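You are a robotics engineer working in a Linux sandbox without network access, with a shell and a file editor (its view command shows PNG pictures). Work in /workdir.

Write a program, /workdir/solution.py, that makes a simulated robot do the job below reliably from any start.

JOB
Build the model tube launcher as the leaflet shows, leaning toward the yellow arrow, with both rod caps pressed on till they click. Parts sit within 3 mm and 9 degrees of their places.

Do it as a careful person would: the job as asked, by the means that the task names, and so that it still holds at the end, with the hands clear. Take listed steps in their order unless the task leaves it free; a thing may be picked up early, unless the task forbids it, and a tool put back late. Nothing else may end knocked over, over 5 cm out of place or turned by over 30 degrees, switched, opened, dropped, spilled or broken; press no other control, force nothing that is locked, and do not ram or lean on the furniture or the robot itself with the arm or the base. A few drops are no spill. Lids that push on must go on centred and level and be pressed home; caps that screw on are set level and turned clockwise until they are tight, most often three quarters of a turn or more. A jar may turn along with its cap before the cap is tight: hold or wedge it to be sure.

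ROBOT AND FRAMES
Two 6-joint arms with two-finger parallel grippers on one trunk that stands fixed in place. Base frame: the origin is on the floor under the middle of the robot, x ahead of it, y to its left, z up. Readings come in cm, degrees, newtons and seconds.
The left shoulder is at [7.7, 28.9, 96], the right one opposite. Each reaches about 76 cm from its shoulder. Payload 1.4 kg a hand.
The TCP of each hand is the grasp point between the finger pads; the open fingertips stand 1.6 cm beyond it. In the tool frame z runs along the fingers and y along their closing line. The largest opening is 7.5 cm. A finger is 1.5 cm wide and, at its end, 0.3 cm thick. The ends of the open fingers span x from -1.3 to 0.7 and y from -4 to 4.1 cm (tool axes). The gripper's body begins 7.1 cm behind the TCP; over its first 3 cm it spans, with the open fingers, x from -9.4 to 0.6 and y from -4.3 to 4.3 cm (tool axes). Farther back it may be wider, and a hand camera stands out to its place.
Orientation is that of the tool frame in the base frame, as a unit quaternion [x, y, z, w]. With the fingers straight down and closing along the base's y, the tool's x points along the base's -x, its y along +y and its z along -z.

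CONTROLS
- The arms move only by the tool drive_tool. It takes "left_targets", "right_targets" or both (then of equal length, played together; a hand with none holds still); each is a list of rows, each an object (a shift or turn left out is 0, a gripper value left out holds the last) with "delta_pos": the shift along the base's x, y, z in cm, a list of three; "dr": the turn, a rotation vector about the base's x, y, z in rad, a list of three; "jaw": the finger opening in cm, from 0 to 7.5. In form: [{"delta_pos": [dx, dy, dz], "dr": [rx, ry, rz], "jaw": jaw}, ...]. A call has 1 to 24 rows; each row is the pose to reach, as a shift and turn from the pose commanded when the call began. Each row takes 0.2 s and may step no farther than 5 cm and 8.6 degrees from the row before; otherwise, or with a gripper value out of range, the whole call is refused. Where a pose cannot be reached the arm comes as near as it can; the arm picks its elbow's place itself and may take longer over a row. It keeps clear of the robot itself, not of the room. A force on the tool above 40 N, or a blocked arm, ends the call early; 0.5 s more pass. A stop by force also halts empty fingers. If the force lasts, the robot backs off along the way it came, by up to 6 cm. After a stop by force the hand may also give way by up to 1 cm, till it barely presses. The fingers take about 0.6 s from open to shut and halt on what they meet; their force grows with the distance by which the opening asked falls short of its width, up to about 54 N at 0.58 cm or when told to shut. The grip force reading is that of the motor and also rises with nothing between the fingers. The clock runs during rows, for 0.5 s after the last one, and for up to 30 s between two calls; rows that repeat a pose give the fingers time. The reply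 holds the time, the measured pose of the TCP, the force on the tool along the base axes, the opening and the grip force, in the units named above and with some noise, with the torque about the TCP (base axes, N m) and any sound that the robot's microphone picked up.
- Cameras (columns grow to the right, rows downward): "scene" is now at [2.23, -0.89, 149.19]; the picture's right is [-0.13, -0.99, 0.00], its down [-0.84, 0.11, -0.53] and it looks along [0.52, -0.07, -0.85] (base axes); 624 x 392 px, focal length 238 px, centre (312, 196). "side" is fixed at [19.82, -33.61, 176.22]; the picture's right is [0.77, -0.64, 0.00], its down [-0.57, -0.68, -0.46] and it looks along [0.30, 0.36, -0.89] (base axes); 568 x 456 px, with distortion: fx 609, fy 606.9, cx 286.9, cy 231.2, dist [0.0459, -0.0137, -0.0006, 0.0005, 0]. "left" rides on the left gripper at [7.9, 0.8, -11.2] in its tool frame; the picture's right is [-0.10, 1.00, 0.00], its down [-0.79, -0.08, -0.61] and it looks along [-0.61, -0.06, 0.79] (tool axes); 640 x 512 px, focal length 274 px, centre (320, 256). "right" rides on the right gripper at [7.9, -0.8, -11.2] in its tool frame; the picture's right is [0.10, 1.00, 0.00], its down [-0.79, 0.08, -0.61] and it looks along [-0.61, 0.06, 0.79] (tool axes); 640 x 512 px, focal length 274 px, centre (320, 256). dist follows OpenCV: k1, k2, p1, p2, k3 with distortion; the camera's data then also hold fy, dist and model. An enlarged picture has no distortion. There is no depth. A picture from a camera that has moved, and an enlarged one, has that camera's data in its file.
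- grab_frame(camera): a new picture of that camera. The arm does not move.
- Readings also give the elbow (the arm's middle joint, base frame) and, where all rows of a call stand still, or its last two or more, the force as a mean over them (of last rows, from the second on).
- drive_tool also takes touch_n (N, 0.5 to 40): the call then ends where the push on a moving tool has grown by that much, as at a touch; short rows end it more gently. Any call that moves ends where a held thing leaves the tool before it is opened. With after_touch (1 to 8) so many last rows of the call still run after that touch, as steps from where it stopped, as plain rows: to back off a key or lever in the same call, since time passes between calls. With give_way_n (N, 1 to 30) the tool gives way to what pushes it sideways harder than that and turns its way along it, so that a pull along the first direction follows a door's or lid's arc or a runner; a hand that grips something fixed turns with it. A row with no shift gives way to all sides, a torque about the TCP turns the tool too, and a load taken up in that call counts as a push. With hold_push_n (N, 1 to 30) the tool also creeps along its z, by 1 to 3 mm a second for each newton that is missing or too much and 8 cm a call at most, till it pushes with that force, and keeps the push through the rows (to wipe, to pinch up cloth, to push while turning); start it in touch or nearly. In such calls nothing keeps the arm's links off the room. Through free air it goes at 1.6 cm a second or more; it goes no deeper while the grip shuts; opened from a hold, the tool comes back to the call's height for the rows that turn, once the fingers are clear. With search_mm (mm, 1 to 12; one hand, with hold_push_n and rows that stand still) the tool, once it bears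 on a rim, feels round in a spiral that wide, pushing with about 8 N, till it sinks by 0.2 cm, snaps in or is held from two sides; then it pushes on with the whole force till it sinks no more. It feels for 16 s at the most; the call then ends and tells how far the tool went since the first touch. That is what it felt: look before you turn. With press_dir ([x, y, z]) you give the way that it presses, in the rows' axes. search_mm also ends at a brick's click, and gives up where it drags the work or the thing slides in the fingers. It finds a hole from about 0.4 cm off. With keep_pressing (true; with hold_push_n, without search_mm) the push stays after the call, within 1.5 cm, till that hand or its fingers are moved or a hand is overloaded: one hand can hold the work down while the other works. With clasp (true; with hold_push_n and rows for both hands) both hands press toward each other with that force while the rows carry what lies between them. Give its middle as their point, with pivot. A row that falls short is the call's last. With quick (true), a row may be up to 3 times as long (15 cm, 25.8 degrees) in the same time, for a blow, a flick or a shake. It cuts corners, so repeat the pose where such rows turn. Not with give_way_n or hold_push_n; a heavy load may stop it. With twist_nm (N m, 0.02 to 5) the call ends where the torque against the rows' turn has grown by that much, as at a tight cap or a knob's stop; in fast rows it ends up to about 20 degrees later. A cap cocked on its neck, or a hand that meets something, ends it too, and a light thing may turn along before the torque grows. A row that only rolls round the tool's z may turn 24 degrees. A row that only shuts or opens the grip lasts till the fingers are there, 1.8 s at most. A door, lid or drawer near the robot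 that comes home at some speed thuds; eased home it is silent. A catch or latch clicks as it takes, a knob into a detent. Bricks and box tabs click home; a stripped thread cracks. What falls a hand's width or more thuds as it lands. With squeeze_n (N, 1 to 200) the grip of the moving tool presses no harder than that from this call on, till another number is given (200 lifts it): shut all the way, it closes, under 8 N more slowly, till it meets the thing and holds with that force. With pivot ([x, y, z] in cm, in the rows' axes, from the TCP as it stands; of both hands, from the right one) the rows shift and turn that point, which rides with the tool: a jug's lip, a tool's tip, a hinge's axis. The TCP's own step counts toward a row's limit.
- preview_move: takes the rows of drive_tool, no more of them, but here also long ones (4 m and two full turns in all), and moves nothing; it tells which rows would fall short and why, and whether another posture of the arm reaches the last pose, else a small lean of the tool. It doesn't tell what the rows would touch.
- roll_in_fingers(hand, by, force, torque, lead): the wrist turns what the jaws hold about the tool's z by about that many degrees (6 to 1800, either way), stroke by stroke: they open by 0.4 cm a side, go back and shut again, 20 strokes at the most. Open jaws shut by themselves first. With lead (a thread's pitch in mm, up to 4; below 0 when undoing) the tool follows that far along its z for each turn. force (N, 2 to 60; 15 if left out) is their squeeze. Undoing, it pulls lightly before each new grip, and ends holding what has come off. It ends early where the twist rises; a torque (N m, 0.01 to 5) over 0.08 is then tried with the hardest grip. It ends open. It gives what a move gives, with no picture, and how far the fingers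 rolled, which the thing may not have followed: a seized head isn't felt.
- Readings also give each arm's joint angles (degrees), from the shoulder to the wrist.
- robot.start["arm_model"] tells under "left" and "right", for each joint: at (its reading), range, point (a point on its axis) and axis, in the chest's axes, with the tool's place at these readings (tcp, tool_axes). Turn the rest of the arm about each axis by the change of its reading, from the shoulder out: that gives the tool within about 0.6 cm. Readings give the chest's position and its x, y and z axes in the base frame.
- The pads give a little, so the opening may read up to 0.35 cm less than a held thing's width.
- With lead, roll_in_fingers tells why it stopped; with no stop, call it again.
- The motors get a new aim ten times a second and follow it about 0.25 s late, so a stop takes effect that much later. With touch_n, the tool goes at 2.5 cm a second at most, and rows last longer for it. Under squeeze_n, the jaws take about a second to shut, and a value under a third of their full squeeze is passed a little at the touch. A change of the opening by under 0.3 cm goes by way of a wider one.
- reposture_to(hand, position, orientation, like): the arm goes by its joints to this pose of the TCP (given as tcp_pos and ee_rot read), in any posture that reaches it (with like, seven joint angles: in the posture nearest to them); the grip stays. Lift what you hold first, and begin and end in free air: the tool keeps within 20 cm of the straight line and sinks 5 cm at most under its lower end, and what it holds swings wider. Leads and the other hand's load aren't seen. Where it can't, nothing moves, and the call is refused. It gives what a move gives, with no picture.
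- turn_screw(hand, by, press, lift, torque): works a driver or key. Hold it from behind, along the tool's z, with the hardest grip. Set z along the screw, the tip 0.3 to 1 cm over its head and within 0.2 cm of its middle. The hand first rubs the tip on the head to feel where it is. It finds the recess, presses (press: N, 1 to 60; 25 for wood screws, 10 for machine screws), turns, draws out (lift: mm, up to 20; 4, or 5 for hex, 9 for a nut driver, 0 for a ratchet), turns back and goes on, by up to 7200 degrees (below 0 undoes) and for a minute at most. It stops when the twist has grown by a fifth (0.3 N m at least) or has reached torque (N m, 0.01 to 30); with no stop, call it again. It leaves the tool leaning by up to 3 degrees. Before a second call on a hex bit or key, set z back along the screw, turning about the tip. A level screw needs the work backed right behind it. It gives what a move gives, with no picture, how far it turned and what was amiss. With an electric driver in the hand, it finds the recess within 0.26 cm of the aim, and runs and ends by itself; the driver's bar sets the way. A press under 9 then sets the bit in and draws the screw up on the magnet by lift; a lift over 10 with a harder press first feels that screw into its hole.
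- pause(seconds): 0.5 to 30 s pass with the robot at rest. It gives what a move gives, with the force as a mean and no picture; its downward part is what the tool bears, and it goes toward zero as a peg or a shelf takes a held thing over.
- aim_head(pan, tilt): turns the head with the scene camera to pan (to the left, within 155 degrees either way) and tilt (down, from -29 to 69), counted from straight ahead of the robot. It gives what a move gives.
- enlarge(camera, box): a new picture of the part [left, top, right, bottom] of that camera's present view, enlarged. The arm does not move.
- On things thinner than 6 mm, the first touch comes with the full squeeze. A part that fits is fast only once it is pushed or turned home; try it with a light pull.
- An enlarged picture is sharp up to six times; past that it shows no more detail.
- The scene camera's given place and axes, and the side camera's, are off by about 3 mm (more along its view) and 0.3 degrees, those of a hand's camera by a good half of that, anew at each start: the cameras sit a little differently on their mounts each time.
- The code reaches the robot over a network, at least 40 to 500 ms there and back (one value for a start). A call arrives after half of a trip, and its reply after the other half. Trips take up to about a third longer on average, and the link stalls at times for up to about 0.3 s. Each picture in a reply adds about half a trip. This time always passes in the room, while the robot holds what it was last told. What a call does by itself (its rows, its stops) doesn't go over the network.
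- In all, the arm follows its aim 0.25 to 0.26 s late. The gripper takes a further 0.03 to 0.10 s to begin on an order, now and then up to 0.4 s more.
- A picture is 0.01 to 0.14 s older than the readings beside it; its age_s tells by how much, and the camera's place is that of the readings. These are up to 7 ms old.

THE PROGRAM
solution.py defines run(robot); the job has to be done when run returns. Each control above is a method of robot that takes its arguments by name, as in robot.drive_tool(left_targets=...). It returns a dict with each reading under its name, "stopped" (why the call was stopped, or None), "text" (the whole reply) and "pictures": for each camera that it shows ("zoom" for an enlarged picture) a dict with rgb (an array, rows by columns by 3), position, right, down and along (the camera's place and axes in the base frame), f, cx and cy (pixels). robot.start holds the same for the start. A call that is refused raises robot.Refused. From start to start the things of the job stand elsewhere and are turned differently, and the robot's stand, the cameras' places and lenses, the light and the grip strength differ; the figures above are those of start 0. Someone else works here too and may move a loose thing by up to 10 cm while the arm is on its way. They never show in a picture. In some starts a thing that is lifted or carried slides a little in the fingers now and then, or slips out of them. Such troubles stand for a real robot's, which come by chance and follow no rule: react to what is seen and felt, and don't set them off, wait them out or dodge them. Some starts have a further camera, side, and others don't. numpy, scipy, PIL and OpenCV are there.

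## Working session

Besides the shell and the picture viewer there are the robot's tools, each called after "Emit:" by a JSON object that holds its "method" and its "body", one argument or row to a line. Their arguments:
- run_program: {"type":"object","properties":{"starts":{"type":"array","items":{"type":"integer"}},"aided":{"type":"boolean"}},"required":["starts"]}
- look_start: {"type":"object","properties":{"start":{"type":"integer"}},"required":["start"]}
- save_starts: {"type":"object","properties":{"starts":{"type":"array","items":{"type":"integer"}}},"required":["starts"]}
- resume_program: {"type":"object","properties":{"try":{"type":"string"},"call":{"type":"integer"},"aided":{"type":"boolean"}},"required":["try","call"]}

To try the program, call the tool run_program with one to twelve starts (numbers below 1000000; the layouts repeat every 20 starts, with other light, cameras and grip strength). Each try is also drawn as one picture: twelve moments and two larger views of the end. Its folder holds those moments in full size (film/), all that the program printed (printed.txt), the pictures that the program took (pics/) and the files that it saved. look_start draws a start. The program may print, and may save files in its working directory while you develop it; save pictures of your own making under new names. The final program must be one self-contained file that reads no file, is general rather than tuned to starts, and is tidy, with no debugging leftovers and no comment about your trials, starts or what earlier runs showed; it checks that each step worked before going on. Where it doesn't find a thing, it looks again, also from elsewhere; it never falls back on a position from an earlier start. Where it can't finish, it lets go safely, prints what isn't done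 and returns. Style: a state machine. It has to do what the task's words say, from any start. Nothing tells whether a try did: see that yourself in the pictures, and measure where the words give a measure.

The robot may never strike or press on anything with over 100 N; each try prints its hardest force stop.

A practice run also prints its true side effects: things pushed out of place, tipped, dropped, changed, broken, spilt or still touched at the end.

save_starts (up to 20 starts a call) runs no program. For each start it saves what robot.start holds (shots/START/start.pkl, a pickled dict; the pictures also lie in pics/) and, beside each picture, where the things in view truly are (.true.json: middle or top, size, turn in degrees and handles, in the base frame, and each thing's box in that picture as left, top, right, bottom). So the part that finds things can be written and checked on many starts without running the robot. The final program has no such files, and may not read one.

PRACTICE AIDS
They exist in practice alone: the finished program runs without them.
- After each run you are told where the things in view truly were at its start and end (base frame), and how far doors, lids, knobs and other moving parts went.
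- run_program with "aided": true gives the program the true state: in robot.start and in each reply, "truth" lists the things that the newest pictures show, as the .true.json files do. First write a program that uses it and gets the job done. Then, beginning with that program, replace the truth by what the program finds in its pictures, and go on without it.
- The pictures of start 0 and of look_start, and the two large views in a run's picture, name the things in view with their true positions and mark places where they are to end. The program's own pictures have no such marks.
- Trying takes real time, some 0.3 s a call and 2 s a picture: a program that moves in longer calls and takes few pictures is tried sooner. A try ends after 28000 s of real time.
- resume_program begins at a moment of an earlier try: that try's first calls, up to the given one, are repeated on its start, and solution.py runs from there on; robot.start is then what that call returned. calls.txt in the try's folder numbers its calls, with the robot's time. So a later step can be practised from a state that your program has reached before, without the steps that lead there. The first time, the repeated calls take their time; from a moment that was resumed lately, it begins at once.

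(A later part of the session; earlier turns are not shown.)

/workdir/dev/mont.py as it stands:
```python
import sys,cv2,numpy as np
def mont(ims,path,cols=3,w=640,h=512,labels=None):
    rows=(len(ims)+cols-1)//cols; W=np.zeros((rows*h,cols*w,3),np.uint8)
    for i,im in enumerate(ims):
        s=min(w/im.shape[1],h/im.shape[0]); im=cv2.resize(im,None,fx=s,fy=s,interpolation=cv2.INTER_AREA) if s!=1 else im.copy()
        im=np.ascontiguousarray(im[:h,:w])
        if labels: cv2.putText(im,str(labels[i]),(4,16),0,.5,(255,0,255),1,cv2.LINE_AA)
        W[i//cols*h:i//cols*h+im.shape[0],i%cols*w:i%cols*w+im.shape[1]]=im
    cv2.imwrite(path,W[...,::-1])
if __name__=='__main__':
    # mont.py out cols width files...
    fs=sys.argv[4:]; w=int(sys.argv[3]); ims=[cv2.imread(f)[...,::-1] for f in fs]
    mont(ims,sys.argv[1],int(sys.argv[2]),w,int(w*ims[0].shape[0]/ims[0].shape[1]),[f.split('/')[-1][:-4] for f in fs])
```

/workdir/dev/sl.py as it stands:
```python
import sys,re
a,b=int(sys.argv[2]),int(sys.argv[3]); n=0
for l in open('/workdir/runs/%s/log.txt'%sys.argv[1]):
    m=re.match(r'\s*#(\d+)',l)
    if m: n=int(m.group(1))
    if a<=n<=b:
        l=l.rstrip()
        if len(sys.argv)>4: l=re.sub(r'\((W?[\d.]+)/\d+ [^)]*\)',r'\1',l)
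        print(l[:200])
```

Emit:
{"method": "run_program", "body": {
  "starts": [17,18,19,20,21,22,23,24,25,26]
}}

```text
start 17: the program ran to its end; ended at 750 s after 364 calls; force stops 0; side effects: none; picture: runs/018_start17/film.png
truly, at the start (base frame, cm): launcher cradle middle [59.6, 22.0, 78.4], turned -90.0 degrees; breech plate middle [51.9, 22.0, 75.5], turned -90.0 degrees; spacer middle [44.0, -10.0, 76.1], turned -90.0 degrees; spacer middle [44.0, -15.5, 76.1], turned -90.0 degrees; guide plate middle [43.1, 22.0, 75.3], turned -90.0 degrees; red launch tube middle [58.0, -12.0, 80.3], turned -90.0 degrees; blue launch tube middle [58.0, -21.6, 80.3], turned -90.0 degrees; red launch tube middle [58.0, -16.8, 80.3], turned -90.0 degrees; blue launch tube middle [52.0, -16.8, 80.3], turned -90.0 degrees; red launch tube middle [52.0, -12.0, 80.3], turned -90.0 degrees; blue launch tube middle [52.0, -21.6, 80.3], turned -90.0 degrees; rod cap middle [44.0, -21.0, 75.6], turned -90.0 degrees; rod cap middle [44.0, -26.5, 75.6], turned -90.0 degrees; launcher mount middle [48.5, 3.0, 77.7], turned -90.0 degrees; launcher board middle [51.5, 3.0, 75.5], turned -90.0 degrees; teal t-shirt middle [44.8, -40.5, 76.2], its own corners (two of the hem, then the upper outer ends) [[49.9, -38.2, 74.3], [44.4, -41.1, 74.2], [41.6, -34.3, 74.1], [49.2, -52.0, 74.1]], the middle of its top edge [40.3, -44.0, 74.2], 22% lying open
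truly, at the end (base frame, cm): launcher cradle middle [47.7, 3.0, 82.9], turned -90.0 degrees; breech plate middle [48.2, 3.0, 82.3], turned -90.0 degrees; spacer middle [47.3, 8.6, 84.1], turned -91.0 degrees; spacer middle [47.4, -2.6, 84.1], turned -92.0 degrees; guide plate middle [46.6, 2.9, 85.8], turned -90.0 degrees; red launch tube middle [47.4, -0.1, 87.3], turned -90.0 degrees; blue launch tube middle [44.7, -0.1, 86.1], turned -92.0 degrees; red launch tube middle [44.6, 2.9, 86.1], turned -90.0 degrees; blue launch tube middle [47.4, 2.9, 87.3], turned -90.0 degrees; red launch tube middle [47.3, 5.9, 87.3], turned -90.0 degrees; blue launch tube middle [44.6, 5.9, 86.1], turned -89.0 degrees; rod cap middle [46.0, 8.6, 87.1], turned -89.0 degrees; rod cap middle [46.1, -2.6, 87.1], turned -90.0 degrees; orange t-shirt middle [46.7, 46.5, 76.5], its own corners (two of the hem, then the upper outer ends) [[45.2, 42.7, 74.2], [50.2, 46.7, 77.9], [57.4, 48.7, 75.8], [36.2, 41.3, 74.1]], the middle of its top edge [52.0, 58.4, 74.5], 22% lying open; teal t-shirt middle [44.8, -40.5, 76.2], its own corners (two of the hem, then the upper outer ends) [[49.9, -38.2, 74.3], [44.4, -41.1, 74.2], [41.6, -34.3, 74.1], [49.2, -52.0, 74.1]], the middle of its top edge [40.3, -44.0, 74.2], 22% lying open
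Done. The cradle is 0.3 degrees off the arrow.

start 18: the program ran to its end; ended at 803 s after 410 calls; force stops 0; side effects: none; picture: runs/018_start18/film.png
truly, at the start (base frame, cm): launcher cradle middle [59.6, 22.0, 78.4], turned -90.0 degrees; breech plate middle [51.9, 22.0, 75.5], turned -90.0 degrees; spacer middle [44.0, -10.0, 76.1], turned -90.0 degrees; spacer middle [44.0, -15.5, 76.1], turned -90.0 degrees; guide plate middle [43.1, 22.0, 75.3], turned -90.0 degrees; red launch tube middle [58.0, -12.0, 80.3], turned -90.0 degrees; blue launch tube middle [58.0, -21.6, 80.3], turned -90.0 degrees; red launch tube middle [58.0, -16.8, 80.3], turned -90.0 degrees; blue launch tube middle [52.0, -16.8, 80.3], turned -90.0 degrees; red launch tube middle [52.0, -12.0, 80.3], turned -90.0 degrees; blue launch tube middle [52.0, -21.6, 80.3], turned -90.0 degrees; rod cap middle [44.0, -21.0, 75.6], turned -90.0 degrees; rod cap middle [44.0, -26.5, 75.6], turned -90.0 degrees; launcher mount middle [48.5, 3.0, 77.7], turned -90.0 degrees; teal t-shirt middle [44.8, -40.5, 76.2], its own corners (two of the hem, then the upper outer ends) [[49.9, -38.2, 74.3], [44.4, -41.1, 74.2], [41.6, -34.3, 74.1], [49.2, -52.0, 74.1]], the middle of its top edge [40.3, -44.0, 74.2], 22% lying open; launcher board middle [51.5, 3.0, 75.5], turned -90.0 degrees
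truly, at the end (base frame, cm): launcher cradle middle [47.7, 3.0, 82.9], turned -90.0 degrees; breech plate middle [48.2, 3.0, 82.3], turned -90.0 degrees; spacer middle [47.4, 8.6, 84.1], turned -90.0 degrees; spacer middle [47.3, -2.6, 84.1], turned -90.0 degrees; guide plate middle [46.6, 3.1, 85.8], turned -90.0 degrees; red launch tube middle [47.4, 0.0, 87.3], turned -90.0 degrees; blue launch tube middle [44.6, 0.1, 86.1], turned -89.0 degrees; red launch tube middle [44.6, 3.1, 86.1], turned -91.0 degrees; blue launch tube middle [47.4, 3.0, 87.3], turned -90.0 degrees; red launch tube middle [47.4, 6.1, 87.3], turned -90.0 degrees; blue launch tube middle [44.7, 6.1, 86.1], turned -90.0 degrees; rod cap middle [46.1, 8.6, 87.1], turned -89.0 degrees; rod cap middle [46.0, -2.6, 87.1], turned -91.0 degrees; teal t-shirt middle [44.8, -40.5, 76.2], its own corners (two of the hem, then the upper outer ends) [[49.9, -38.2, 74.3], [44.4, -41.1, 74.2], [41.6, -34.3, 74.1], [49.2, -52.0, 74.1]], the middle of its top edge [40.3, -44.0, 74.2], 22% lying open; orange t-shirt middle [46.7, 46.5, 76.5], its own corners (two of the hem, then the upper outer ends) [[45.2, 42.7, 74.2], [50.2, 46.7, 77.9], [57.4, 48.7, 75.8], [36.2, 41.3, 74.1]], the middle of its top edge [52.0, 58.4, 74.5], 22% lying open
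Trouble: the blue tube does not go in
Done. The cradle is 0.1 degrees off the arrow.

start 19: the program ran to its end; ended at 257 s after 72 calls; force stops 0; side effects: none; picture: runs/018_start19/film.png
truly, at the start (base frame, cm): launcher cradle middle [59.6, 22.0, 78.4], turned -90.0 degrees; breech plate middle [51.9, 22.0, 75.5], turned -90.0 degrees; spacer middle [44.0, -10.0, 76.1], turned -90.0 degrees; spacer middle [44.0, -15.5, 76.1], turned -90.0 degrees; guide plate middle [43.1, 22.0, 75.3], turned -90.0 degrees; red launch tube middle [58.0, -12.0, 80.3], turned -90.0 degrees; blue launch tube middle [58.0, -21.6, 80.3], turned -90.0 degrees; red launch tube middle [58.0, -16.8, 80.3], turned -90.0 degrees; blue launch tube middle [52.0, -16.8, 80.3], turned -90.0 degrees; red launch tube middle [52.0, -12.0, 80.3], turned -90.0 degrees; blue launch tube middle [52.0, -21.6, 80.3], turned -90.0 degrees; rod cap middle [44.0, -21.0, 75.6], turned -90.0 degrees; rod cap middle [44.0, -26.5, 75.6], turned -90.0 degrees; launcher mount middle [48.5, 3.0, 77.7], turned -90.0 degrees; launcher board middle [51.5, 3.0, 75.5], turned -90.0 degrees; teal t-shirt middle [44.8, -40.5, 76.2], its own corners (two of the hem, then the upper outer ends) [[49.9, -38.2, 74.3], [44.4, -41.1, 74.2], [41.6, -34.3, 74.1], [49.2, -52.0, 74.1]], the middle of its top edge [40.3, -44.0, 74.2], 22% lying open
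truly, at the end (base frame, cm): launcher cradle middle [59.6, 22.0, 78.4], turned -90.0 degrees; breech plate middle [51.9, 22.0, 75.5], turned -90.0 degrees; spacer middle [44.0, -10.0, 76.1], turned -90.0 degrees; spacer middle [44.0, -15.5, 76.1], turned -90.0 degrees; guide plate middle [43.1, 22.0, 75.3], turned -90.0 degrees; red launch tube middle [58.0, -12.0, 80.3], turned -90.0 degrees; blue launch tube middle [58.0, -21.6, 80.3], turned -90.0 degrees; red launch tube middle [58.0, -16.8, 80.3], turned -90.0 degrees; blue launch tube middle [52.0, -16.8, 80.3], turned -90.0 degrees; red launch tube middle [52.0, -12.0, 80.3], turned -90.0 degrees; blue launch tube middle [52.0, -21.6, 80.3], turned -90.0 degrees; rod cap middle [44.0, -21.0, 75.6], turned -90.0 degrees; rod cap middle [44.0, -26.5, 75.6], turned -90.0 degrees; orange t-shirt middle [46.7, 46.5, 76.5], its own corners (two of the hem, then the upper outer ends) [[45.2, 42.7, 74.2], [50.2, 46.7, 77.9], [57.4, 48.7, 75.8], [36.2, 41.3, 74.1]], the middle of its top edge [52.0, 58.4, 74.5], 22% lying open; teal t-shirt middle [44.8, -40.5, 76.2], its own corners (two of the hem, then the upper outer ends) [[49.9, -38.2, 74.3], [44.4, -41.1, 74.2], [41.6, -34.3, 74.1], [49.2, -52.0, 74.1]], the middle of its top edge [40.3, -44.0, 74.2], 22% lying open
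Trouble: the cradle is not where it was
Trouble: the cradle is not where it was
Trouble: the cradle is not where it was
Trouble: the cradle is not where it was
Trouble: the cradle is not where it was
Trouble: the cradle is not where it was
Trouble: the cradle is not where it was
Trouble: the cradle is not where it was
Not done: cradle, breech plate, spacer, spacer, guide plate, rod cap, rod cap, red tube, blue tube, red tube, blue tube,

start 20: the program ran to its end; ended at 664 s after 344 calls; force stops 0; side effects: none; picture: runs/018_start20/film.png
truly, at the start (base frame, cm): launcher cradle middle [59.6, 22.0, 78.4], turned -90.0 degrees; breech plate middle [51.9, 22.0, 75.5], turned -90.0 degrees; spacer middle [44.0, -10.0, 76.1], turned -90.0 degrees; spacer middle [44.0, -15.5, 76.1], turned -90.0 degrees; guide plate middle [43.1, 22.0, 75.3], turned -90.0 degrees; red launch tube middle [58.0, -12.0, 80.3], turned -90.0 degrees; blue launch tube middle [58.0, -21.6, 80.3], turned -90.0 degrees; red launch tube middle [58.0, -16.8, 80.3], turned -90.0 degrees; blue launch tube middle [52.0, -16.8, 80.3], turned -90.0 degrees; red launch tube middle [52.0, -12.0, 80.3], turned -90.0 degrees; blue launch tube middle [52.0, -21.6, 80.3], turned -90.0 degrees; rod cap middle [44.0, -21.0, 75.6], turned -90.0 degrees; rod cap middle [44.0, -26.5, 75.6], turned -90.0 degrees; launcher mount middle [48.5, 3.0, 77.7], turned -90.0 degrees; teal t-shirt middle [44.8, -40.5, 76.2], its own corners (two of the hem, then the upper outer ends) [[49.9, -38.2, 74.3], [44.4, -41.1, 74.2], [41.6, -34.3, 74.1], [49.2, -52.0, 74.1]], the middle of its top edge [40.3, -44.0, 74.2], 22% lying open; launcher board middle [51.5, 3.0, 75.5], turned -90.0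 degrees
truly, at the end (base frame, cm): launcher cradle middle [47.7, 3.0, 82.9], turned -90.0 degrees; breech plate middle [48.2, 3.1, 82.3], turned -90.0 degrees; spacer middle [47.3, 8.7, 84.1], turned -89.0 degrees; spacer middle [47.4, -2.5, 84.1], turned -89.0 degrees; guide plate middle [46.6, 3.1, 85.7], turned -90.0 degrees; red launch tube middle [47.4, 0.1, 87.3], turned -89.0 degrees; blue launch tube middle [44.7, 0.0, 86.1], turned -90.0 degrees; red launch tube middle [44.7, 3.1, 86.1], turned -90.0 degrees; blue launch tube middle [47.4, 3.1, 87.3], turned -89.0 degrees; red launch tube middle [47.4, 6.1, 87.3], turned -90.0 degrees; blue launch tube middle [44.7, 6.1, 86.1], turned -90.0 degrees; rod cap middle [46.0, 8.6, 87.1], turned -90.0 degrees; rod cap middle [46.1, -2.6, 87.1], turned -89.0 degrees; teal t-shirt middle [44.8, -40.5, 76.2], its own corners (two of the hem, then the upper outer ends) [[49.9, -38.2, 74.3], [44.4, -41.1, 74.2], [41.6, -34.3, 74.1], [49.2, -52.0, 74.1]], the middle of its top edge [40.3, -44.0, 74.2], 22% lying open; orange t-shirt middle [46.7, 46.5, 76.5], its own corners (two of the hem, then the upper outer ends) [[45.2, 42.7, 74.2], [50.2, 46.7, 77.9], [57.4, 48.7, 75.8], [36.2, 41.3, 74.1]], the middle of its top edge [52.0, 58.4, 74.5], 22% lying open
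Done. The cradle is 0.4 degrees off the arrow.

start 21: the program ran to its end; ended at 661 s after 330 calls; force stops 0; side effects: none; picture: runs/018_start21/film.png
truly, at the start (base frame, cm): launcher cradle middle [59.6, 22.0, 78.4], turned -90.0 degrees; breech plate middle [51.9, 22.0, 75.5], turned -90.0 degrees; spacer middle [44.0, -10.0, 76.1], turned -90.0 degrees; spacer middle [44.0, -15.5, 76.1], turned -90.0 degrees; guide plate middle [43.1, 22.0, 75.3], turned -90.0 degrees; red launch tube middle [58.0, -12.0, 80.3], turned -90.0 degrees; blue launch tube middle [58.0, -21.6, 80.3], turned -90.0 degrees; red launch tube middle [58.0, -16.8, 80.3], turned -90.0 degrees; blue launch tube middle [52.0, -16.8, 80.3], turned -90.0 degrees; red launch tube middle [52.0, -12.0, 80.3], turned -90.0 degrees; blue launch tube middle [52.0, -21.6, 80.3], turned -90.0 degrees; rod cap middle [44.0, -21.0, 75.6], turned -90.0 degrees; rod cap middle [44.0, -26.5, 75.6], turned -90.0 degrees; launcher mount middle [48.5, 3.0, 77.7], turned -90.0 degrees; teal t-shirt middle [44.8, -40.5, 76.2], its own corners (two of the hem, then the upper outer ends) [[49.9, -38.2, 74.3], [44.4, -41.1, 74.2], [41.6, -34.3, 74.1], [49.2, -52.0, 74.1]], the middle of its top edge [40.3, -44.0, 74.2], 22% lying open; launcher board middle [51.5, 3.0, 75.5], turned -90.0 degrees
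truly, at the end (base frame, cm): launcher cradle middle [47.7, 3.0, 82.9], turned -90.0 degrees; breech plate middle [48.2, 3.0, 82.3], turned -90.0 degrees; spacer middle [47.4, 8.6, 84.1], turned -92.0 degrees; spacer middle [47.4, -2.6, 84.1], turned -90.0 degrees; guide plate middle [46.6, 3.0, 85.7], turned -90.0 degrees; red launch tube middle [47.4, 0.0, 87.3], turned -90.0 degrees; blue launch tube middle [44.7, 0.0, 86.1], turned -90.0 degrees; red launch tube middle [44.7, 3.0, 86.1], turned -90.0 degrees; blue launch tube middle [47.4, 3.0, 87.3], turned -90.0 degrees; red launch tube middle [47.4, 6.0, 87.3], turned -90.0 degrees; blue launch tube middle [44.7, 6.0, 86.1], turned -89.0 degrees; rod cap middle [46.1, 8.6, 87.1], turned -91.0 degrees; rod cap middle [46.1, -2.6, 87.1], turned -88.0 degrees; teal t-shirt middle [44.8, -40.5, 76.2], its own corners (two of the hem, then the upper outer ends) [[49.9, -38.2, 74.3], [44.4, -41.1, 74.2], [41.6, -34.3, 74.1], [49.2, -52.0, 74.1]], the middle of its top edge [40.3, -44.0, 74.2], 22% lying open; orange t-shirt middle [46.7, 46.5, 76.5], its own corners (two of the hem, then the upper outer ends) [[45.2, 42.7, 74.2], [50.2, 46.7, 77.9], [57.4, 48.7, 75.8], [36.2, 41.3, 74.1]], the middle of its top edge [52.0, 58.4, 74.5], 22% lying open
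Done. The cradle is 0.0 degrees off the arrow.

start 22: the program ran to its end; ended at 734 s after 390 calls; force stops 0; side effects: none; picture: runs/018_start22/film.png
truly, at the start (base frame, cm): launcher cradle middle [59.6, 22.0, 78.4], turned -90.0 degrees; breech plate middle [51.9, 22.0, 75.5], turned -90.0 degrees; spacer middle [44.0, -10.0, 76.1], turned -90.0 degrees; spacer middle [44.0, -15.5, 76.1], turned -90.0 degrees; guide plate middle [43.1, 22.0, 75.3], turned -90.0 degrees; red launch tube middle [58.0, -12.0, 80.3], turned -90.0 degrees; blue launch tube middle [58.0, -21.6, 80.3], turned -90.0 degrees; red launch tube middle [58.0, -16.8, 80.3], turned -90.0 degrees; blue launch tube middle [52.0, -16.8, 80.3], turned -90.0 degrees; red launch tube middle [52.0, -12.0, 80.3], turned -90.0 degrees; blue launch tube middle [52.0, -21.6, 80.3], turned -90.0 degrees; rod cap middle [44.0, -21.0, 75.6], turned -90.0 degrees; rod cap middle [44.0, -26.5, 75.6], turned -90.0 degrees; launcher mount middle [48.5, 3.0, 77.7], turned -90.0 degrees; launcher board middle [51.5, 3.0, 75.5], turned -90.0 degrees; teal t-shirt middle [44.8, -40.5, 76.2], its own corners (two of the hem, then the upper outer ends) [[49.9, -38.2, 74.3], [44.4, -41.1, 74.2], [41.6, -34.3, 74.1], [49.2, -52.0, 74.1]], the middle of its top edge [40.3, -44.0, 74.2], 22% lying open
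truly, at the end (base frame, cm): launcher cradle middle [47.7, 3.0, 82.9], turned -90.0 degrees; breech plate middle [48.2, 2.9, 82.3], turned -90.0 degrees; spacer middle [47.4, 8.6, 84.1], turned -94.0 degrees; spacer middle [47.3, -2.6, 84.1], turned -94.0 degrees; guide plate middle [46.6, 2.9, 85.7], turned -90.0 degrees; red launch tube middle [47.4, -0.1, 87.3], turned -90.0 degrees; blue launch tube middle [44.7, 0.0, 86.1], turned -90.0 degrees; red launch tube middle [44.7, 2.9, 86.1], turned -90.0 degrees; blue launch tube middle [47.4, 2.9, 87.3], turned -90.0 degrees; red launch tube middle [47.4, 5.9, 87.3], turned -90.0 degrees; blue launch tube middle [44.7, 5.9, 86.1], turned -90.0 degrees; rod cap middle [46.1, 8.6, 87.1], turned -90.0 degrees; rod cap middle [46.0, -2.6, 87.1], turned -91.0 degrees; teal t-shirt middle [44.8, -40.5, 76.2], its own corners (two of the hem, then the upper outer ends) [[49.9, -38.2, 74.3], [44.4, -41.1, 74.2], [41.6, -34.3, 74.1], [49.2, -52.0, 74.1]], the middle of its top edge [40.3, -44.0, 74.2], 22% lying open; orange t-shirt middle [46.7, 46.5, 76.5], its own corners (two of the hem, then the upper outer ends) [[45.2, 42.7, 74.2], [50.2, 46.7, 77.9], [57.4, 48.7, 75.8], [36.2, 41.3, 74.1]], the middle of its top edge [52.0, 58.4, 74.5], 22% lying open
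Done. The cradle is 0.3 degrees off the arrow.

start 23: the program ran to its end; ended at 715 s after 380 calls; force stops 0; side effects: none; picture: runs/018_start23/film.png
truly, at the start (base frame, cm): launcher cradle middle [59.6, 22.0, 78.4], turned -90.0 degrees; breech plate middle [51.9, 22.0, 75.5], turned -90.0 degrees; spacer middle [44.0, -10.0, 76.1], turned -90.0 degrees; spacer middle [44.0, -15.5, 76.1], turned -90.0 degrees; guide plate middle [43.1, 22.0, 75.3], turned -90.0 degrees; red launch tube middle [58.0, -12.0, 80.3], turned -90.0 degrees; blue launch tube middle [58.0, -21.6, 80.3], turned -90.0 degrees; red launch tube middle [58.0, -16.8, 80.3], turned -90.0 degrees; blue launch tube middle [52.0, -16.8, 80.3], turned -90.0 degrees; red launch tube middle [52.0, -12.0, 80.3], turned -90.0 degrees; blue launch tube middle [52.0, -21.6, 80.3], turned -90.0 degrees; rod cap middle [44.0, -21.0, 75.6], turned -90.0 degrees; rod cap middle [44.0, -26.5, 75.6], turned -90.0 degrees; launcher mount middle [48.5, 3.0, 77.7], turned -90.0 degrees; teal t-shirt middle [44.8, -40.5, 76.2], its own corners (two of the hem, then the upper outer ends) [[49.9, -38.2, 74.3], [44.4, -41.1, 74.2], [41.6, -34.3, 74.1], [49.2, -52.0, 74.1]], the middle of its top edge [40.3, -44.0, 74.2], 22% lying open; launcher board middle [51.5, 3.0, 75.5], turned -90.0 degrees
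truly, at the end (base frame, cm): launcher cradle middle [47.7, 3.0, 82.9], turned -90.0 degrees; breech plate middle [48.2, 3.1, 82.3], turned 90.0 degrees; spacer middle [47.3, 8.6, 84.1], turned -84.0 degrees; spacer middle [47.4, -2.6, 84.1], turned -90.0 degrees; guide plate middle [46.6, 3.1, 85.7], turned -90.0 degrees; red launch tube middle [47.4, 0.1, 87.3], turned -91.0 degrees; blue launch tube middle [44.7, 0.1, 86.1], turned -90.0 degrees; red launch tube middle [44.7, 3.1, 86.1], turned -90.0 degrees; blue launch tube middle [47.4, 3.1, 87.3], turned -89.0 degrees; red launch tube middle [47.4, 6.1, 87.3], turned -90.0 degrees; blue launch tube middle [44.7, 6.1, 86.1], turned -89.0 degrees; rod cap middle [46.0, 8.6, 87.1], turned -90.0 degrees; rod cap middle [46.1, -2.6, 87.1], turned -90.0 degrees; orange t-shirt middle [46.7, 46.5, 76.5], its own corners (two of the hem, then the upper outer ends) [[45.2, 42.7, 74.2], [50.2, 46.7, 77.9], [57.4, 48.7, 75.8], [36.2, 41.3, 74.1]], the middle of its top edge [52.0, 58.4, 74.5], 22% lying open; teal t-shirt middle [44.8, -40.5, 76.2], its own corners (two of the hem, then the upper outer ends) [[49.9, -38.2, 74.3], [44.4, -41.1, 74.2], [41.6, -34.3, 74.1], [49.2, -52.0, 74.1]], the middle of its top edge [40.3, -44.0, 74.2], 22% lying open
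Trouble: the fingers do not get round the red tube
Done. The cradle is 0.4 degrees off the arrow.

start 24: the program ran to its end; ended at 684 s after 367 calls; force stops 0; side effects: none; picture: runs/018_start24/film.png
truly, at the start (base frame, cm): launcher cradle middle [59.6, 22.0, 78.4], turned -90.0 degrees; breech plate middle [51.9, 22.0, 75.5], turned -90.0 degrees; spacer middle [44.0, -10.0, 76.1], turned -90.0 degrees; spacer middle [44.0, -15.5, 76.1], turned -90.0 degrees; guide plate middle [43.1, 22.0, 75.3], turned -90.0 degrees; red launch tube middle [58.0, -12.0, 80.3], turned -90.0 degrees; blue launch tube middle [58.0, -21.6, 80.3], turned -90.0 degrees; red launch tube middle [58.0, -16.8, 80.3], turned -90.0 degrees; blue launch tube middle [52.0, -16.8, 80.3], turned -90.0 degrees; red launch tube middle [52.0, -12.0, 80.3], turned -90.0 degrees; blue launch tube middle [52.0, -21.6, 80.3], turned -90.0 degrees; rod cap middle [44.0, -21.0, 75.6], turned -90.0 degrees; rod cap middle [44.0, -26.5, 75.6], turned -90.0 degrees; launcher mount middle [48.5, 3.0, 77.7], turned -90.0 degrees; teal t-shirt middle [44.8, -40.5, 76.2], its own corners (two of the hem, then the upper outer ends) [[49.9, -38.2, 74.3], [44.4, -41.1, 74.2], [41.6, -34.3, 74.1], [49.2, -52.0, 74.1]], the middle of its top edge [40.3, -44.0, 74.2], 22% lying open; launcher board middle [51.5, 3.0, 75.5], turned -90.0 degrees
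truly, at the end (base frame, cm): launcher cradle middle [47.7, 3.0, 82.9], turned -90.0 degrees; breech plate middle [48.2, 3.0, 82.3], turned -90.0 degrees; spacer middle [47.4, 8.6, 84.1], turned -90.0 degrees; spacer middle [47.4, -2.6, 84.1], turned -95.0 degrees; guide plate middle [46.6, 2.9, 85.7], turned -90.0 degrees; red launch tube middle [47.4, 0.0, 87.3], turned -90.0 degrees; blue launch tube middle [44.7, -0.1, 86.1], turned -90.0 degrees; red launch tube middle [44.7, 2.9, 86.1], turned -90.0 degrees; blue launch tube middle [47.4, 2.9, 87.3], turned -90.0 degrees; red launch tube middle [47.4, 6.0, 87.3], turned -90.0 degrees; blue launch tube middle [44.7, 6.0, 86.1], turned -90.0 degrees; rod cap middle [46.1, 8.6, 87.1], turned -90.0 degrees; rod cap middle [46.1, -2.6, 87.1], turned -90.0 degrees; teal t-shirt middle [44.8, -40.5, 76.2], its own corners (two of the hem, then the upper outer ends) [[49.9, -38.2, 74.3], [44.4, -41.1, 74.2], [41.6, -34.3, 74.1], [49.2, -52.0, 74.1]], the middle of its top edge [40.3, -44.0, 74.2], 22% lying open; orange t-shirt middle [46.7, 46.5, 76.5], its own corners (two of the hem, then the upper outer ends) [[45.2, 42.7, 74.2], [50.2, 46.7, 77.9], [57.4, 48.7, 75.8], [36.2, 41.3, 74.1]], the middle of its top edge [52.0, 58.4, 74.5], 22% lying open
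Done. The cradle is 0.2 degrees off the arrow.

start 25: the program ran to its end; ended at 710 s after 389 calls; force stops 0; side effects: none; picture: runs/018_start25/film.png
truly, at the start (base frame, cm): launcher cradle middle [59.6, 22.0, 78.4], turned -90.0 degrees; breech plate middle [51.9, 22.0, 75.5], turned -90.0 degrees; spacer middle [44.0, -10.0, 76.1], turned -90.0 degrees; spacer middle [44.0, -15.5, 76.1], turned -90.0 degrees; guide plate middle [43.1, 22.0, 75.3], turned -90.0 degrees; red launch tube middle [58.0, -12.0, 80.3], turned -90.0 degrees; blue launch tube middle [58.0, -21.6, 80.3], turned -90.0 degrees; red launch tube middle [58.0, -16.8, 80.3], turned -90.0 degrees; blue launch tube middle [52.0, -16.8, 80.3], turned -90.0 degrees; red launch tube middle [52.0, -12.0, 80.3], turned -90.0 degrees; blue launch tube middle [52.0, -21.6, 80.3], turned -90.0 degrees; rod cap middle [44.0, -21.0, 75.6], turned -90.0 degrees; rod cap middle [44.0, -26.5, 75.6], turned -90.0 degrees; teal t-shirt middle [44.8, -40.5, 76.2], its own corners (two of the hem, then the upper outer ends) [[49.9, -38.2, 74.3], [44.4, -41.1, 74.2], [41.6, -34.3, 74.1], [49.2, -52.0, 74.1]], the middle of its top edge [40.3, -44.0, 74.2], 22% lying open; launcher mount middle [48.5, 3.0, 77.7], turned -90.0 degrees; launcher board middle [51.5, 3.0, 75.5], turned -90.0 degrees
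truly, at the end (base frame, cm): launcher cradle middle [47.7, 2.9, 82.9], turned -89.0 degrees; breech plate middle [48.3, 3.0, 82.3], turned -89.0 degrees; spacer middle [47.3, 8.5, 84.1], turned -90.0 degrees; spacer middle [47.4, -2.7, 84.1], turned -91.0 degrees; guide plate middle [46.6, 2.9, 85.8], turned -89.0 degrees; red launch tube middle [47.4, -0.1, 87.3], turned -89.0 degrees; blue launch tube middle [44.7, -0.1, 86.1], turned -88.0 degrees; red launch tube middle [44.7, 2.8, 86.1], turned -89.0 degrees; blue launch tube middle [47.4, 2.9, 87.3], turned -89.0 degrees; red launch tube middle [47.4, 5.9, 87.3], turned -89.0 degrees; blue launch tube middle [44.6, 5.8, 86.1], turned -89.0 degrees; rod cap middle [46.0, 8.5, 87.1], turned -89.0 degrees; rod cap middle [46.1, -2.7, 87.1], turned -89.0 degrees; teal t-shirt middle [44.8, -40.5, 76.2], its own corners (two of the hem, then the upper outer ends) [[49.9, -38.2, 74.3], [44.4, -41.1, 74.2], [41.6, -34.3, 74.1], [49.2, -52.0, 74.1]], the middle of its top edge [40.3, -44.0, 74.2], 22% lying open; orange t-shirt middle [46.7, 46.5, 76.5], its own corners (two of the hem, then the upper outer ends) [[45.2, 42.7, 74.2], [50.2, 46.7, 77.9], [57.4, 48.7, 75.8], [36.2, 41.3, 74.1]], the middle of its top edge [52.0, 58.4, 74.5], 22% lying open
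Done. The cradle is 0.3 degrees off the arrow.

start 26: the program ran to its end; ended at 801 s after 396 calls; force stops 0; side effects: none; picture: runs/018_start26/film.png
truly, at the start (base frame, cm): launcher cradle middle [59.6, 22.0, 78.4], turned -90.0 degrees; breech plate middle [51.9, 22.0, 75.5], turned -90.0 degrees; spacer middle [44.0, -10.0, 76.1], turned -90.0 degrees; spacer middle [44.0, -15.5, 76.1], turned -90.0 degrees; guide plate middle [43.1, 22.0, 75.3], turned -90.0 degrees; red launch tube middle [58.0, -12.0, 80.3], turned -90.0 degrees; blue launch tube middle [58.0, -21.6, 80.3], turned -90.0 degrees; red launch tube middle [58.0, -16.8, 80.3], turned -90.0 degrees; blue launch tube middle [52.0, -16.8, 80.3], turned -90.0 degrees; red launch tube middle [52.0, -12.0, 80.3], turned -90.0 degrees; blue launch tube middle [52.0, -21.6, 80.3], turned -90.0 degrees; rod cap middle [44.0, -21.0, 75.6], turned -90.0 degrees; rod cap middle [44.0, -26.5, 75.6], turned -90.0 degrees; teal t-shirt middle [44.8, -40.5, 76.2], its own corners (two of the hem, then the upper outer ends) [[49.9, -38.2, 74.3], [44.4, -41.1, 74.2], [41.6, -34.3, 74.1], [49.2, -52.0, 74.1]], the middle of its top edge [40.3, -44.0, 74.2], 22% lying open; launcher mount middle [48.5, 3.0, 77.7], turned -90.0 degrees; launcher board middle [51.5, 3.0, 75.5], turned -90.0 degrees
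truly, at the end (base frame, cm): launcher cradle middle [47.7, 3.0, 82.9], turned -91.0 degrees; breech plate middle [48.2, 2.9, 82.3], turned -91.0 degrees; spacer middle [47.4, 8.6, 84.1], turned -90.0 degrees; spacer middle [47.2, -2.6, 84.1], turned -90.0 degrees; guide plate middle [46.6, 2.9, 85.7], turned -91.0 degrees; red launch tube middle [47.3, -0.1, 87.3], turned -91.0 degrees; blue launch tube middle [44.6, 0.0, 86.1], turned -91.0 degrees; red launch tube middle [44.6, 3.0, 86.1], turned -91.0 degrees; blue launch tube middle [47.4, 2.9, 87.3], turned -91.0 degrees; red launch tube middle [47.4, 5.9, 87.3], turned -91.0 degrees; blue launch tube middle [44.7, 6.0, 86.1], turned -91.0 degrees; rod cap middle [46.1, 8.6, 87.1], turned -92.0 degrees; rod cap middle [45.9, -2.6, 87.1], turned -91.0 degrees; teal t-shirt middle [44.8, -40.5, 76.2], its own corners (two of the hem, then the upper outer ends) [[49.9, -38.2, 74.3], [44.4, -41.1, 74.2], [41.6, -34.3, 74.1], [49.2, -52.0, 74.1]], the middle of its top edge [40.3, -44.0, 74.2], 22% lying open; orange t-shirt middle [46.7, 46.5, 76.5], its own corners (two of the hem, then the upper outer ends) [[45.2, 42.7, 74.2], [50.2, 46.7, 77.9], [57.4, 48.7, 75.8], [36.2, 41.3, 74.1]], the middle of its top edge [52.0, 58.4, 74.5], 22% lying open
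Done. The cradle is 2.1 degrees off the arrow.
```

```bash
cd /workdir; python3 dev/sl.py 018_start19 0 40; tail -2 runs/018_start19/log.txt; ls runs/018_start19 | head -40
```

```text
#0 find_mount
#6 calibrate
  #16 calibrate  (0.91/505 -5.5 -20 10.8 r -4.4 -1.7 -2.3) (0.91/505 1.1 4.7 2.3 r 0.3 -0.5 0.5)
#16 survey
   loose {'spacer': [[44.3, -10.3, 74.8, 0], [44.3, -15.8, 74.8, 0]], 'cradle': [[60.7, 21.7, 74.9, 0]], 'breech plate': [[52.1, 21.7, 74.9, 0]], 'guide plate': [[43.4, 21.7, 74.8, 0]], 'rod cap': [[4
#18 choose cradle t=48
  #21 see -14.4 7.0 -42.4 r 0.2 0.6 0.1  (0.57/211 -1.2 11.5 -4.7 r 2.1 -0.6 -0.2)
Trouble: the cradle is not where it was
#21 recover cradle t=68 open 7.00
#21 survey
   loose {'spacer': [[44.3, -10.3, 74.8, 0], [44.3, -15.8, 74.8, 0]], 'cradle': [[60.7, 21.7, 74.9, 0]], 'breech plate': [[52.1, 21.7, 74.9, 0]], 'guide plate': [[43.4, 21.7, 74.8, 0]], 'rod cap': [[4
#25 choose cradle t=76
  #28 see -15.8 8.8 -44.0 r -0.4 0.5 0.2  (0.51/186 -1.2 13.4 -3.4 r 2.5 -0.5 -0.4)
Trouble: the cradle is not where it was
#28 recover cradle t=94 open 7.00
#28 survey
   loose {'spacer': [[44.3, -10.3, 74.8, 0], [44.3, -15.8, 74.8, 0]], 'cradle': [[60.7, 21.7, 74.9, 0]], 'breech plate': [[52.1, 21.7, 74.9, 0]], 'guide plate': [[43.4, 21.7, 74.8, 0]], 'rod cap': [[4
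#32 choose cradle t=103
  #35 see -14.4 9.3 -43.1 r 0 0.5 0.0  (0.54/200 -1.2 13.6 -3.3 r 2.7 -0.6 -0.4)
Trouble: the cradle is not where it was
#35 recover cradle t=120 open 7.00
#35 survey
   loose {'spacer': [[44.3, -10.3, 74.8, 0], [44.3, -15.8, 74.8, 0]], 'cradle': [[60.7, 21.7, 74.9, 0]], 'breech plate': [[52.1, 21.7, 74.9, 0]], 'guide plate': [[43.4, 21.7, 74.8, 0]], 'rod cap': [[4
#39 choose cradle t=129
left offset [-0.22  4.73 -7.11  6.37  3.20  1.30] eye [  7.97   0.77 -11.03] fr [ 0.02 -0.21 -0.18 -0.18  0.04 -0.01] [ 0.35  1.74  1.01  1.29  1.09  0.78]
right offset [-0.55  0.36 -0.15  0.33 -0.10 -0.04] eye [  8.03  -0.70 -11.32] fr [-0.00 -0.35 -0.20 -0.20  0.01  0.00] [ 0.36  1.80  1.00  1.30  1.00  0.78]
calls.txt
events.pkl
f009.jpg
f014.jpg
f021.jpg
f028.jpg
f035.jpg
f042.jpg
f049.jpg
f056.jpg
f063.jpg
f070.jpg
film
film.png
fits.pkl
log.pkl
log.txt
pics
printed.txt
solution.py
state018.pkl
state025.pkl
state032.pkl
state039.pkl
state046.pkl
state053.pkl
state060.pkl
state067.pkl
```

```bash
cd /workdir; for s in 17 18 20 21 22 23 24 25 26; do echo == $s; grep -n -E "Trouble|SHORT|STOPPED|recover|square|review" runs/018_start$s/log.txt | cut -c1-170; done
```

```text
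== 17
70:  #162 STOPPED stopped in row 6 (right hand): the arm was blocked; the commanded pose is now the measured one
71:  #163 STOPPED stopped in row 6 (right hand): the arm was blocked; the commanded pose is now the measured one
161:#346 review 
162:  #349 review  (W0.61/536 0.9 -0.5 -0.1 r 0.0 -0.8 2.8) (0.86/233 0.5 0.2 0.1 r 0.1 0.0 0.0) twist 2.7
163:#349 square 
164:  #361 square  (0.53/595 -4.6 2.0 0.2 r -0.7 -0.4 -0.4) h0.84 (0.58/571 2.2 -2.2 2.6 r -0.4 -0.2 -0.2) h0.86 (0.66/503 -1.3 1.4 0.3 r 0.4 0.2 -0.3) h0.93 (0.93/179 -0
165:#361 review 
166:  #364 review  (W0.62/551 0.5 -0.5 -0.1 r 0.3 -0.8 0.4) (0.86/228 0.4 0.2 0.1 r 0.1 0.0 0.0) twist 0.3
== 18
174:Trouble: the blue tube does not go in
175:#372 recover blue tube t=717 open 1.15
187:#392 review 
188:  #395 review  (W0.57/501 1.1 0.3 0 r 0.0 -1.1 3.9) (0.89/246 0.3 0.5 0.3 r 0.0 0 0) twist 3.9
189:#395 square 
190:  #407 square  (0.52/580 1.9 -1.5 1.0 r 0.7 -1.6 0.6) h0.93 (0.53/564 1.5 -1.5 -2.3 r -0.1 0 -0.1) h0.95 (0.49/440 0.7 1.2 -5.9 r -2.3 -0.4 -0.2) h0.67 (0.92/176 -1.6
191:#407 review 
192:  #410 review  (W0.52/473 0.4 0.4 0.1 r 0.1 -0.2 0.0) (0.87/235 0.3 0.4 0.3 r 0.0 0.0 -0.1) twist 0.1
== 20
71:  #161 STOPPED stopped in row 6 (right hand): the arm was blocked; the commanded pose is now the measured one
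160:#341 review 
161:  #344 review  (W0.58/513 0.8 0.8 0.0 r -0.4 -0.9 0.3) (0.91/253 0.2 0.5 0.2 r 0 0 0) twist 0.4
== 21
65:  #150 STOPPED stopped in row 6 (right hand): the arm was blocked; the commanded pose is now the measured one
153:#327 review 
154:  #330 review  (W0.55/490 1.1 -0.2 0.3 r -0.1 -0.7 -0.1) (0.88/245 0.5 0.5 0.2 r 0.0 0 0) twist -0.0
== 22
176:#372 review 
177:  #375 review  (W0.67/625 1.1 -1.2 0.0 r -0.2 -0.7 -2.2) (0.95/263 0.6 -0.2 0.1 r 0.1 0 0.0) twist -2.2
178:#375 square 
179:  #387 square  (0.54/627 2.5 -1.3 0.7 r 0.2 -1.1 0.7) h0.83 (0.53/567 2.3 -1.3 -3.4 r 0.7 0 0.3) h0.95 (0.62/479 0.1 -0.9 -1.3 r -0.4 0 -0.1) h0.95 (0.85/165 0.4 1.0 
180:#387 review 
181:  #390 review  (W0.68/601 0.7 -0.6 0.2 r 0.2 -0.7 -0.2) (0.93/258 0.5 -0.2 0.2 r 0.1 0 0.0) twist -0.3
== 23
78:  #183 STOPPED stopped in row 6 (right hand): the arm was blocked; the commanded pose is now the measured one
79:  #184 STOPPED stopped in row 6 (right hand): the arm was blocked; the commanded pose is now the measured one
103:Trouble: the fingers do not get round the red tube
104:#226 recover red tube t=428 open 3.39
175:#377 review 
176:  #380 review  (W0.55/501 0.5 0.7 0.0 r 0 0.2 0.4) (0.86/233 0.4 0.4 0.3 r 0.0 0.0 0) twist 0.4
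== 24
165:#349 review 
166:  #352 review  (W0.66/586 0.8 -0.2 0.3 r -0.2 -0.9 2.0) (0.86/237 0.4 0.4 0.2 r 0 0 0.0) twist 2.0
167:#352 square 
168:  #364 square  (0.59/685 5.9 2.3 3.2 r 1.2 -2.1 0.9) h0.98 (0.58/619 0.1 -2.0 -2.9 r 0.2 -0.1 0.2) h0.91 (0.57/445 -0.8 -0.9 -1.6 r -0.5 -0.1 0.3) h0.91 (0.93/176 1.1
169:#364 review 
170:  #367 review  (W0.64/564 0.9 -0.4 0.4 r -0.1 -0.9 0.2) (0.85/238 0.4 0.4 0.2 r 0 0 0.0) twist 0.2
== 25
175:#371 review 
176:  #374 review  (W0.51/462 0.7 -0.5 -0.1 r -0.3 0.1 3.6) (0.92/249 0.5 -0.3 0.1 r 0 0 0.1) twist 3.5
177:#374 square 
178:  #386 square  (0.45/513 -0.2 -0.7 0.0 r 0.4 -1.1 0.6) h0.81 (0.46/488 1.5 -0.8 -0.6 r 0.3 -0.6 0.2) h0.69 (0.53/417 1.0 0 -1.9 r -1.0 -0.6 -0.8) h0.79 (0.90/177 -1.0
179:#386 review 
180:  #389 review  (W0.55/519 0.8 -1.3 0.1 r -0.5 0.0 0.4) (0.94/260 0.5 -0.3 0.0 r 0 0 0.1) twist 0.3
== 26
77:  #172 STOPPED stopped in row 6 (right hand): the arm was blocked; the commanded pose is now the measured one
172:#363 review 
173:  #366 review  (W0.57/585 0.3 -2.2 0.2 r -0.9 0.1 -2.9) (0.93/248 0.6 -0.2 0.0 r 0.0 0.0 0.0) twist -2.9
174:#366 square 
175:  #380 square  (0.55/607 1.3 0 2.1 r 0.4 -1.6 0.6) h0.80 (0.51/542 0.8 -0.8 -1.6 r 0.3 0.2 0.5) h0.91 (0.57/449 -1.4 -0.6 -0.5 r -1.1 -0.8 0.9) h0.81 (0.81/155 1.9 1.
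176:#380 review 
177:  #383 review  (W0.61/643 -0.6 -3.0 0.4 r -1.3 0.3 -1.9) (0.92/242 0.4 -0.2 0.0 r 0.0 0.0 0) twist -1.8
178:#383 square 
179:  #393 square  (0.48/526 0.4 1.2 2.7 r 1.1 -0.6 -0.9) h0.90 (0.48/518 0.4 -1.0 -2.0 r 0.2 0.4 0.6) h0.86 (0.55/435 -0.6 -0.9 -0.6 r -0.9 -0.2 0.3) h0.91 (0.88/171 1.3
180:#393 review 
181:  #396 review  (W0.58/612 -0.6 -3.0 0.3 r -1.3 0.4 -2.1) (0.91/239 0.4 -0.2 0.0 r 0.0 0.0 0) twist -2.1
```

```bash
cd /workdir; r=runs/018_start19; python3 dev/mont.py pics/m0.png 3 560 $r/f009.jpg $r/f014.jpg $r/f021.jpg; grep -A1 -h "#1[0-9] calibrate\|#2[0-9] calibrate" runs/018_start*/log.txt | grep calibrate | cut -c1-150; tail -qn2 runs/018_start*/log.txt | cut -c1-80
```

```text
  #16 calibrate  (0.94/523 1.4 -7.9 1.9 r -0.6 -0.4 -0.3) (0.91/504 6.7 -18.5 -7.8 r -2.7 1.0 -1.5) 
  #16 calibrate  (0.92/512 4.7 -9.3 7.6 r -2.6 -1.1 4.0) (0.93/516 -5.0 10.7 8.5 r 3.0 0.1 0.4) 
  #16 calibrate  (0.91/505 -5.5 -20 10.8 r -4.4 -1.7 -2.3) (0.91/505 1.1 4.7 2.3 r 0.3 -0.5 0.5) 
  #16 calibrate  (0.95/528 6.0 -6.0 3.7 r -0.7 -1.7 2.8) (0.87/483 0.3 0.1 0.3 r -0.5 -0.4 0.8) 
  #16 calibrate  (0.92/513 -1.4 -4.3 -2.3 r -2.8 3.4 2.0) (0.91/508 6.3 6.6 5.3 r 1.3 -0.6 0) 
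  #16 calibrate  (0.92/513 -0.6 -4.5 -4.3 r 0.1 0.9 -1.3) (0.88/489 6.9 19.7 11.0 r 4.3 -3.3 -1.8) 
  #16 calibrate  (0.90/503 5.0 -2.9 -2.9 r -0.6 0.3 0.1) (0.87/485 6.5 -6.0 -6.2 r 0.3 1.6 -0.6) 
  #16 calibrate  (0.93/515 10.8 6.6 -1.4 r 0.7 0.1 5.7) (0.92/514 5.3 24.6 15.5 r 2.6 -4.2 2.7) 
  #15 calibrate  (0.95/529 -0.2 -12.6 5.1 r -2.1 -1.2 0.2) (0.92/513 -0.9 14.5 2.5 r 5.6 1.8 -3.5) 
  #16 calibrate  (0.92/514 -1.8 6.0 -9.9 r 2.2 2.6 -2.0) (0.85/473 7.0 11.2 4.5 r 1.1 -2.0 2.2) 
left offset [-0.37 -1.01  1.27  0.39  0.32 -0.14] eye [  7.63   0.75 -10.96] fr 
right offset [ 0.86 -3.14  4.56 -4.05 -1.56 -0.20] eye [  7.97  -0.74 -11.38] fr
left offset [-0.36  1.64 -1.72  1.60  0.32 -4.64] eye [  7.91   0.69 -11.26] fr 
right offset [ 0.16  3.02 -4.11  2.96  2.40 -0.04] eye [  7.99  -0.84 -11.12] fr
left offset [-0.22  4.73 -7.11  6.37  3.20  1.30] eye [  7.97   0.77 -11.03] fr 
right offset [-0.55  0.36 -0.15  0.33 -0.10 -0.04] eye [  8.03  -0.70 -11.32] fr
left offset [-0.92  1.04 -1.19  1.43 -1.37 -3.45] eye [  8.00   0.81 -11.38] fr 
right offset [-0.24 -0.34  0.74 -0.37 -0.54  0.79] eye [  7.76  -0.73 -11.22] fr
left offset [ 2.42 -2.06  3.18 -2.56  4.06 -0.87] eye [  7.88   0.93 -11.23] fr 
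right offset [ 0.35 -0.33  1.33  0.39  0.77  0.13] eye [  7.80  -0.75 -11.16] fr
left offset [ 0.26 -1.71  2.15 -0.95  0.90  1.38] eye [  7.84   0.85 -11.33] fr 
right offset [-0.64  4.53 -7.41  7.55  0.68 -2.66] eye [  7.80  -0.67 -11.03] fr
left offset [ 0.54 -1.36  1.52 -0.15  0.81  0.24] eye [  7.96   0.90 -11.31] fr 
right offset [ 1.52 -1.95  2.56 -1.66  1.51  0.55] eye [  8.10  -0.65 -11.42] fr
left offset [-0.31 -1.21  2.26 -2.44 -2.40 -5.58] eye [  8.37   0.76 -11.66] fr 
right offset [-1.81  4.12 -5.42  6.43 -0.33  1.01] eye [  7.84  -0.87 -11.17] fr
left offset [-0.40  1.97 -2.89  2.88  0.85 -0.89] eye [  7.97   0.97 -11.20] fr 
right offset [ 1.48  1.86 -2.68  2.07  4.71 -3.44] eye [  8.07  -0.67 -11.45] fr
left offset [ 0.59 -3.88  5.31 -4.38  0.30  2.66] eye [  7.94   0.81 -11.51] fr 
right offset [-0.35  1.31 -2.11  3.41 -0.03  1.89] eye [  7.95  -0.93 -11.21] fr
```

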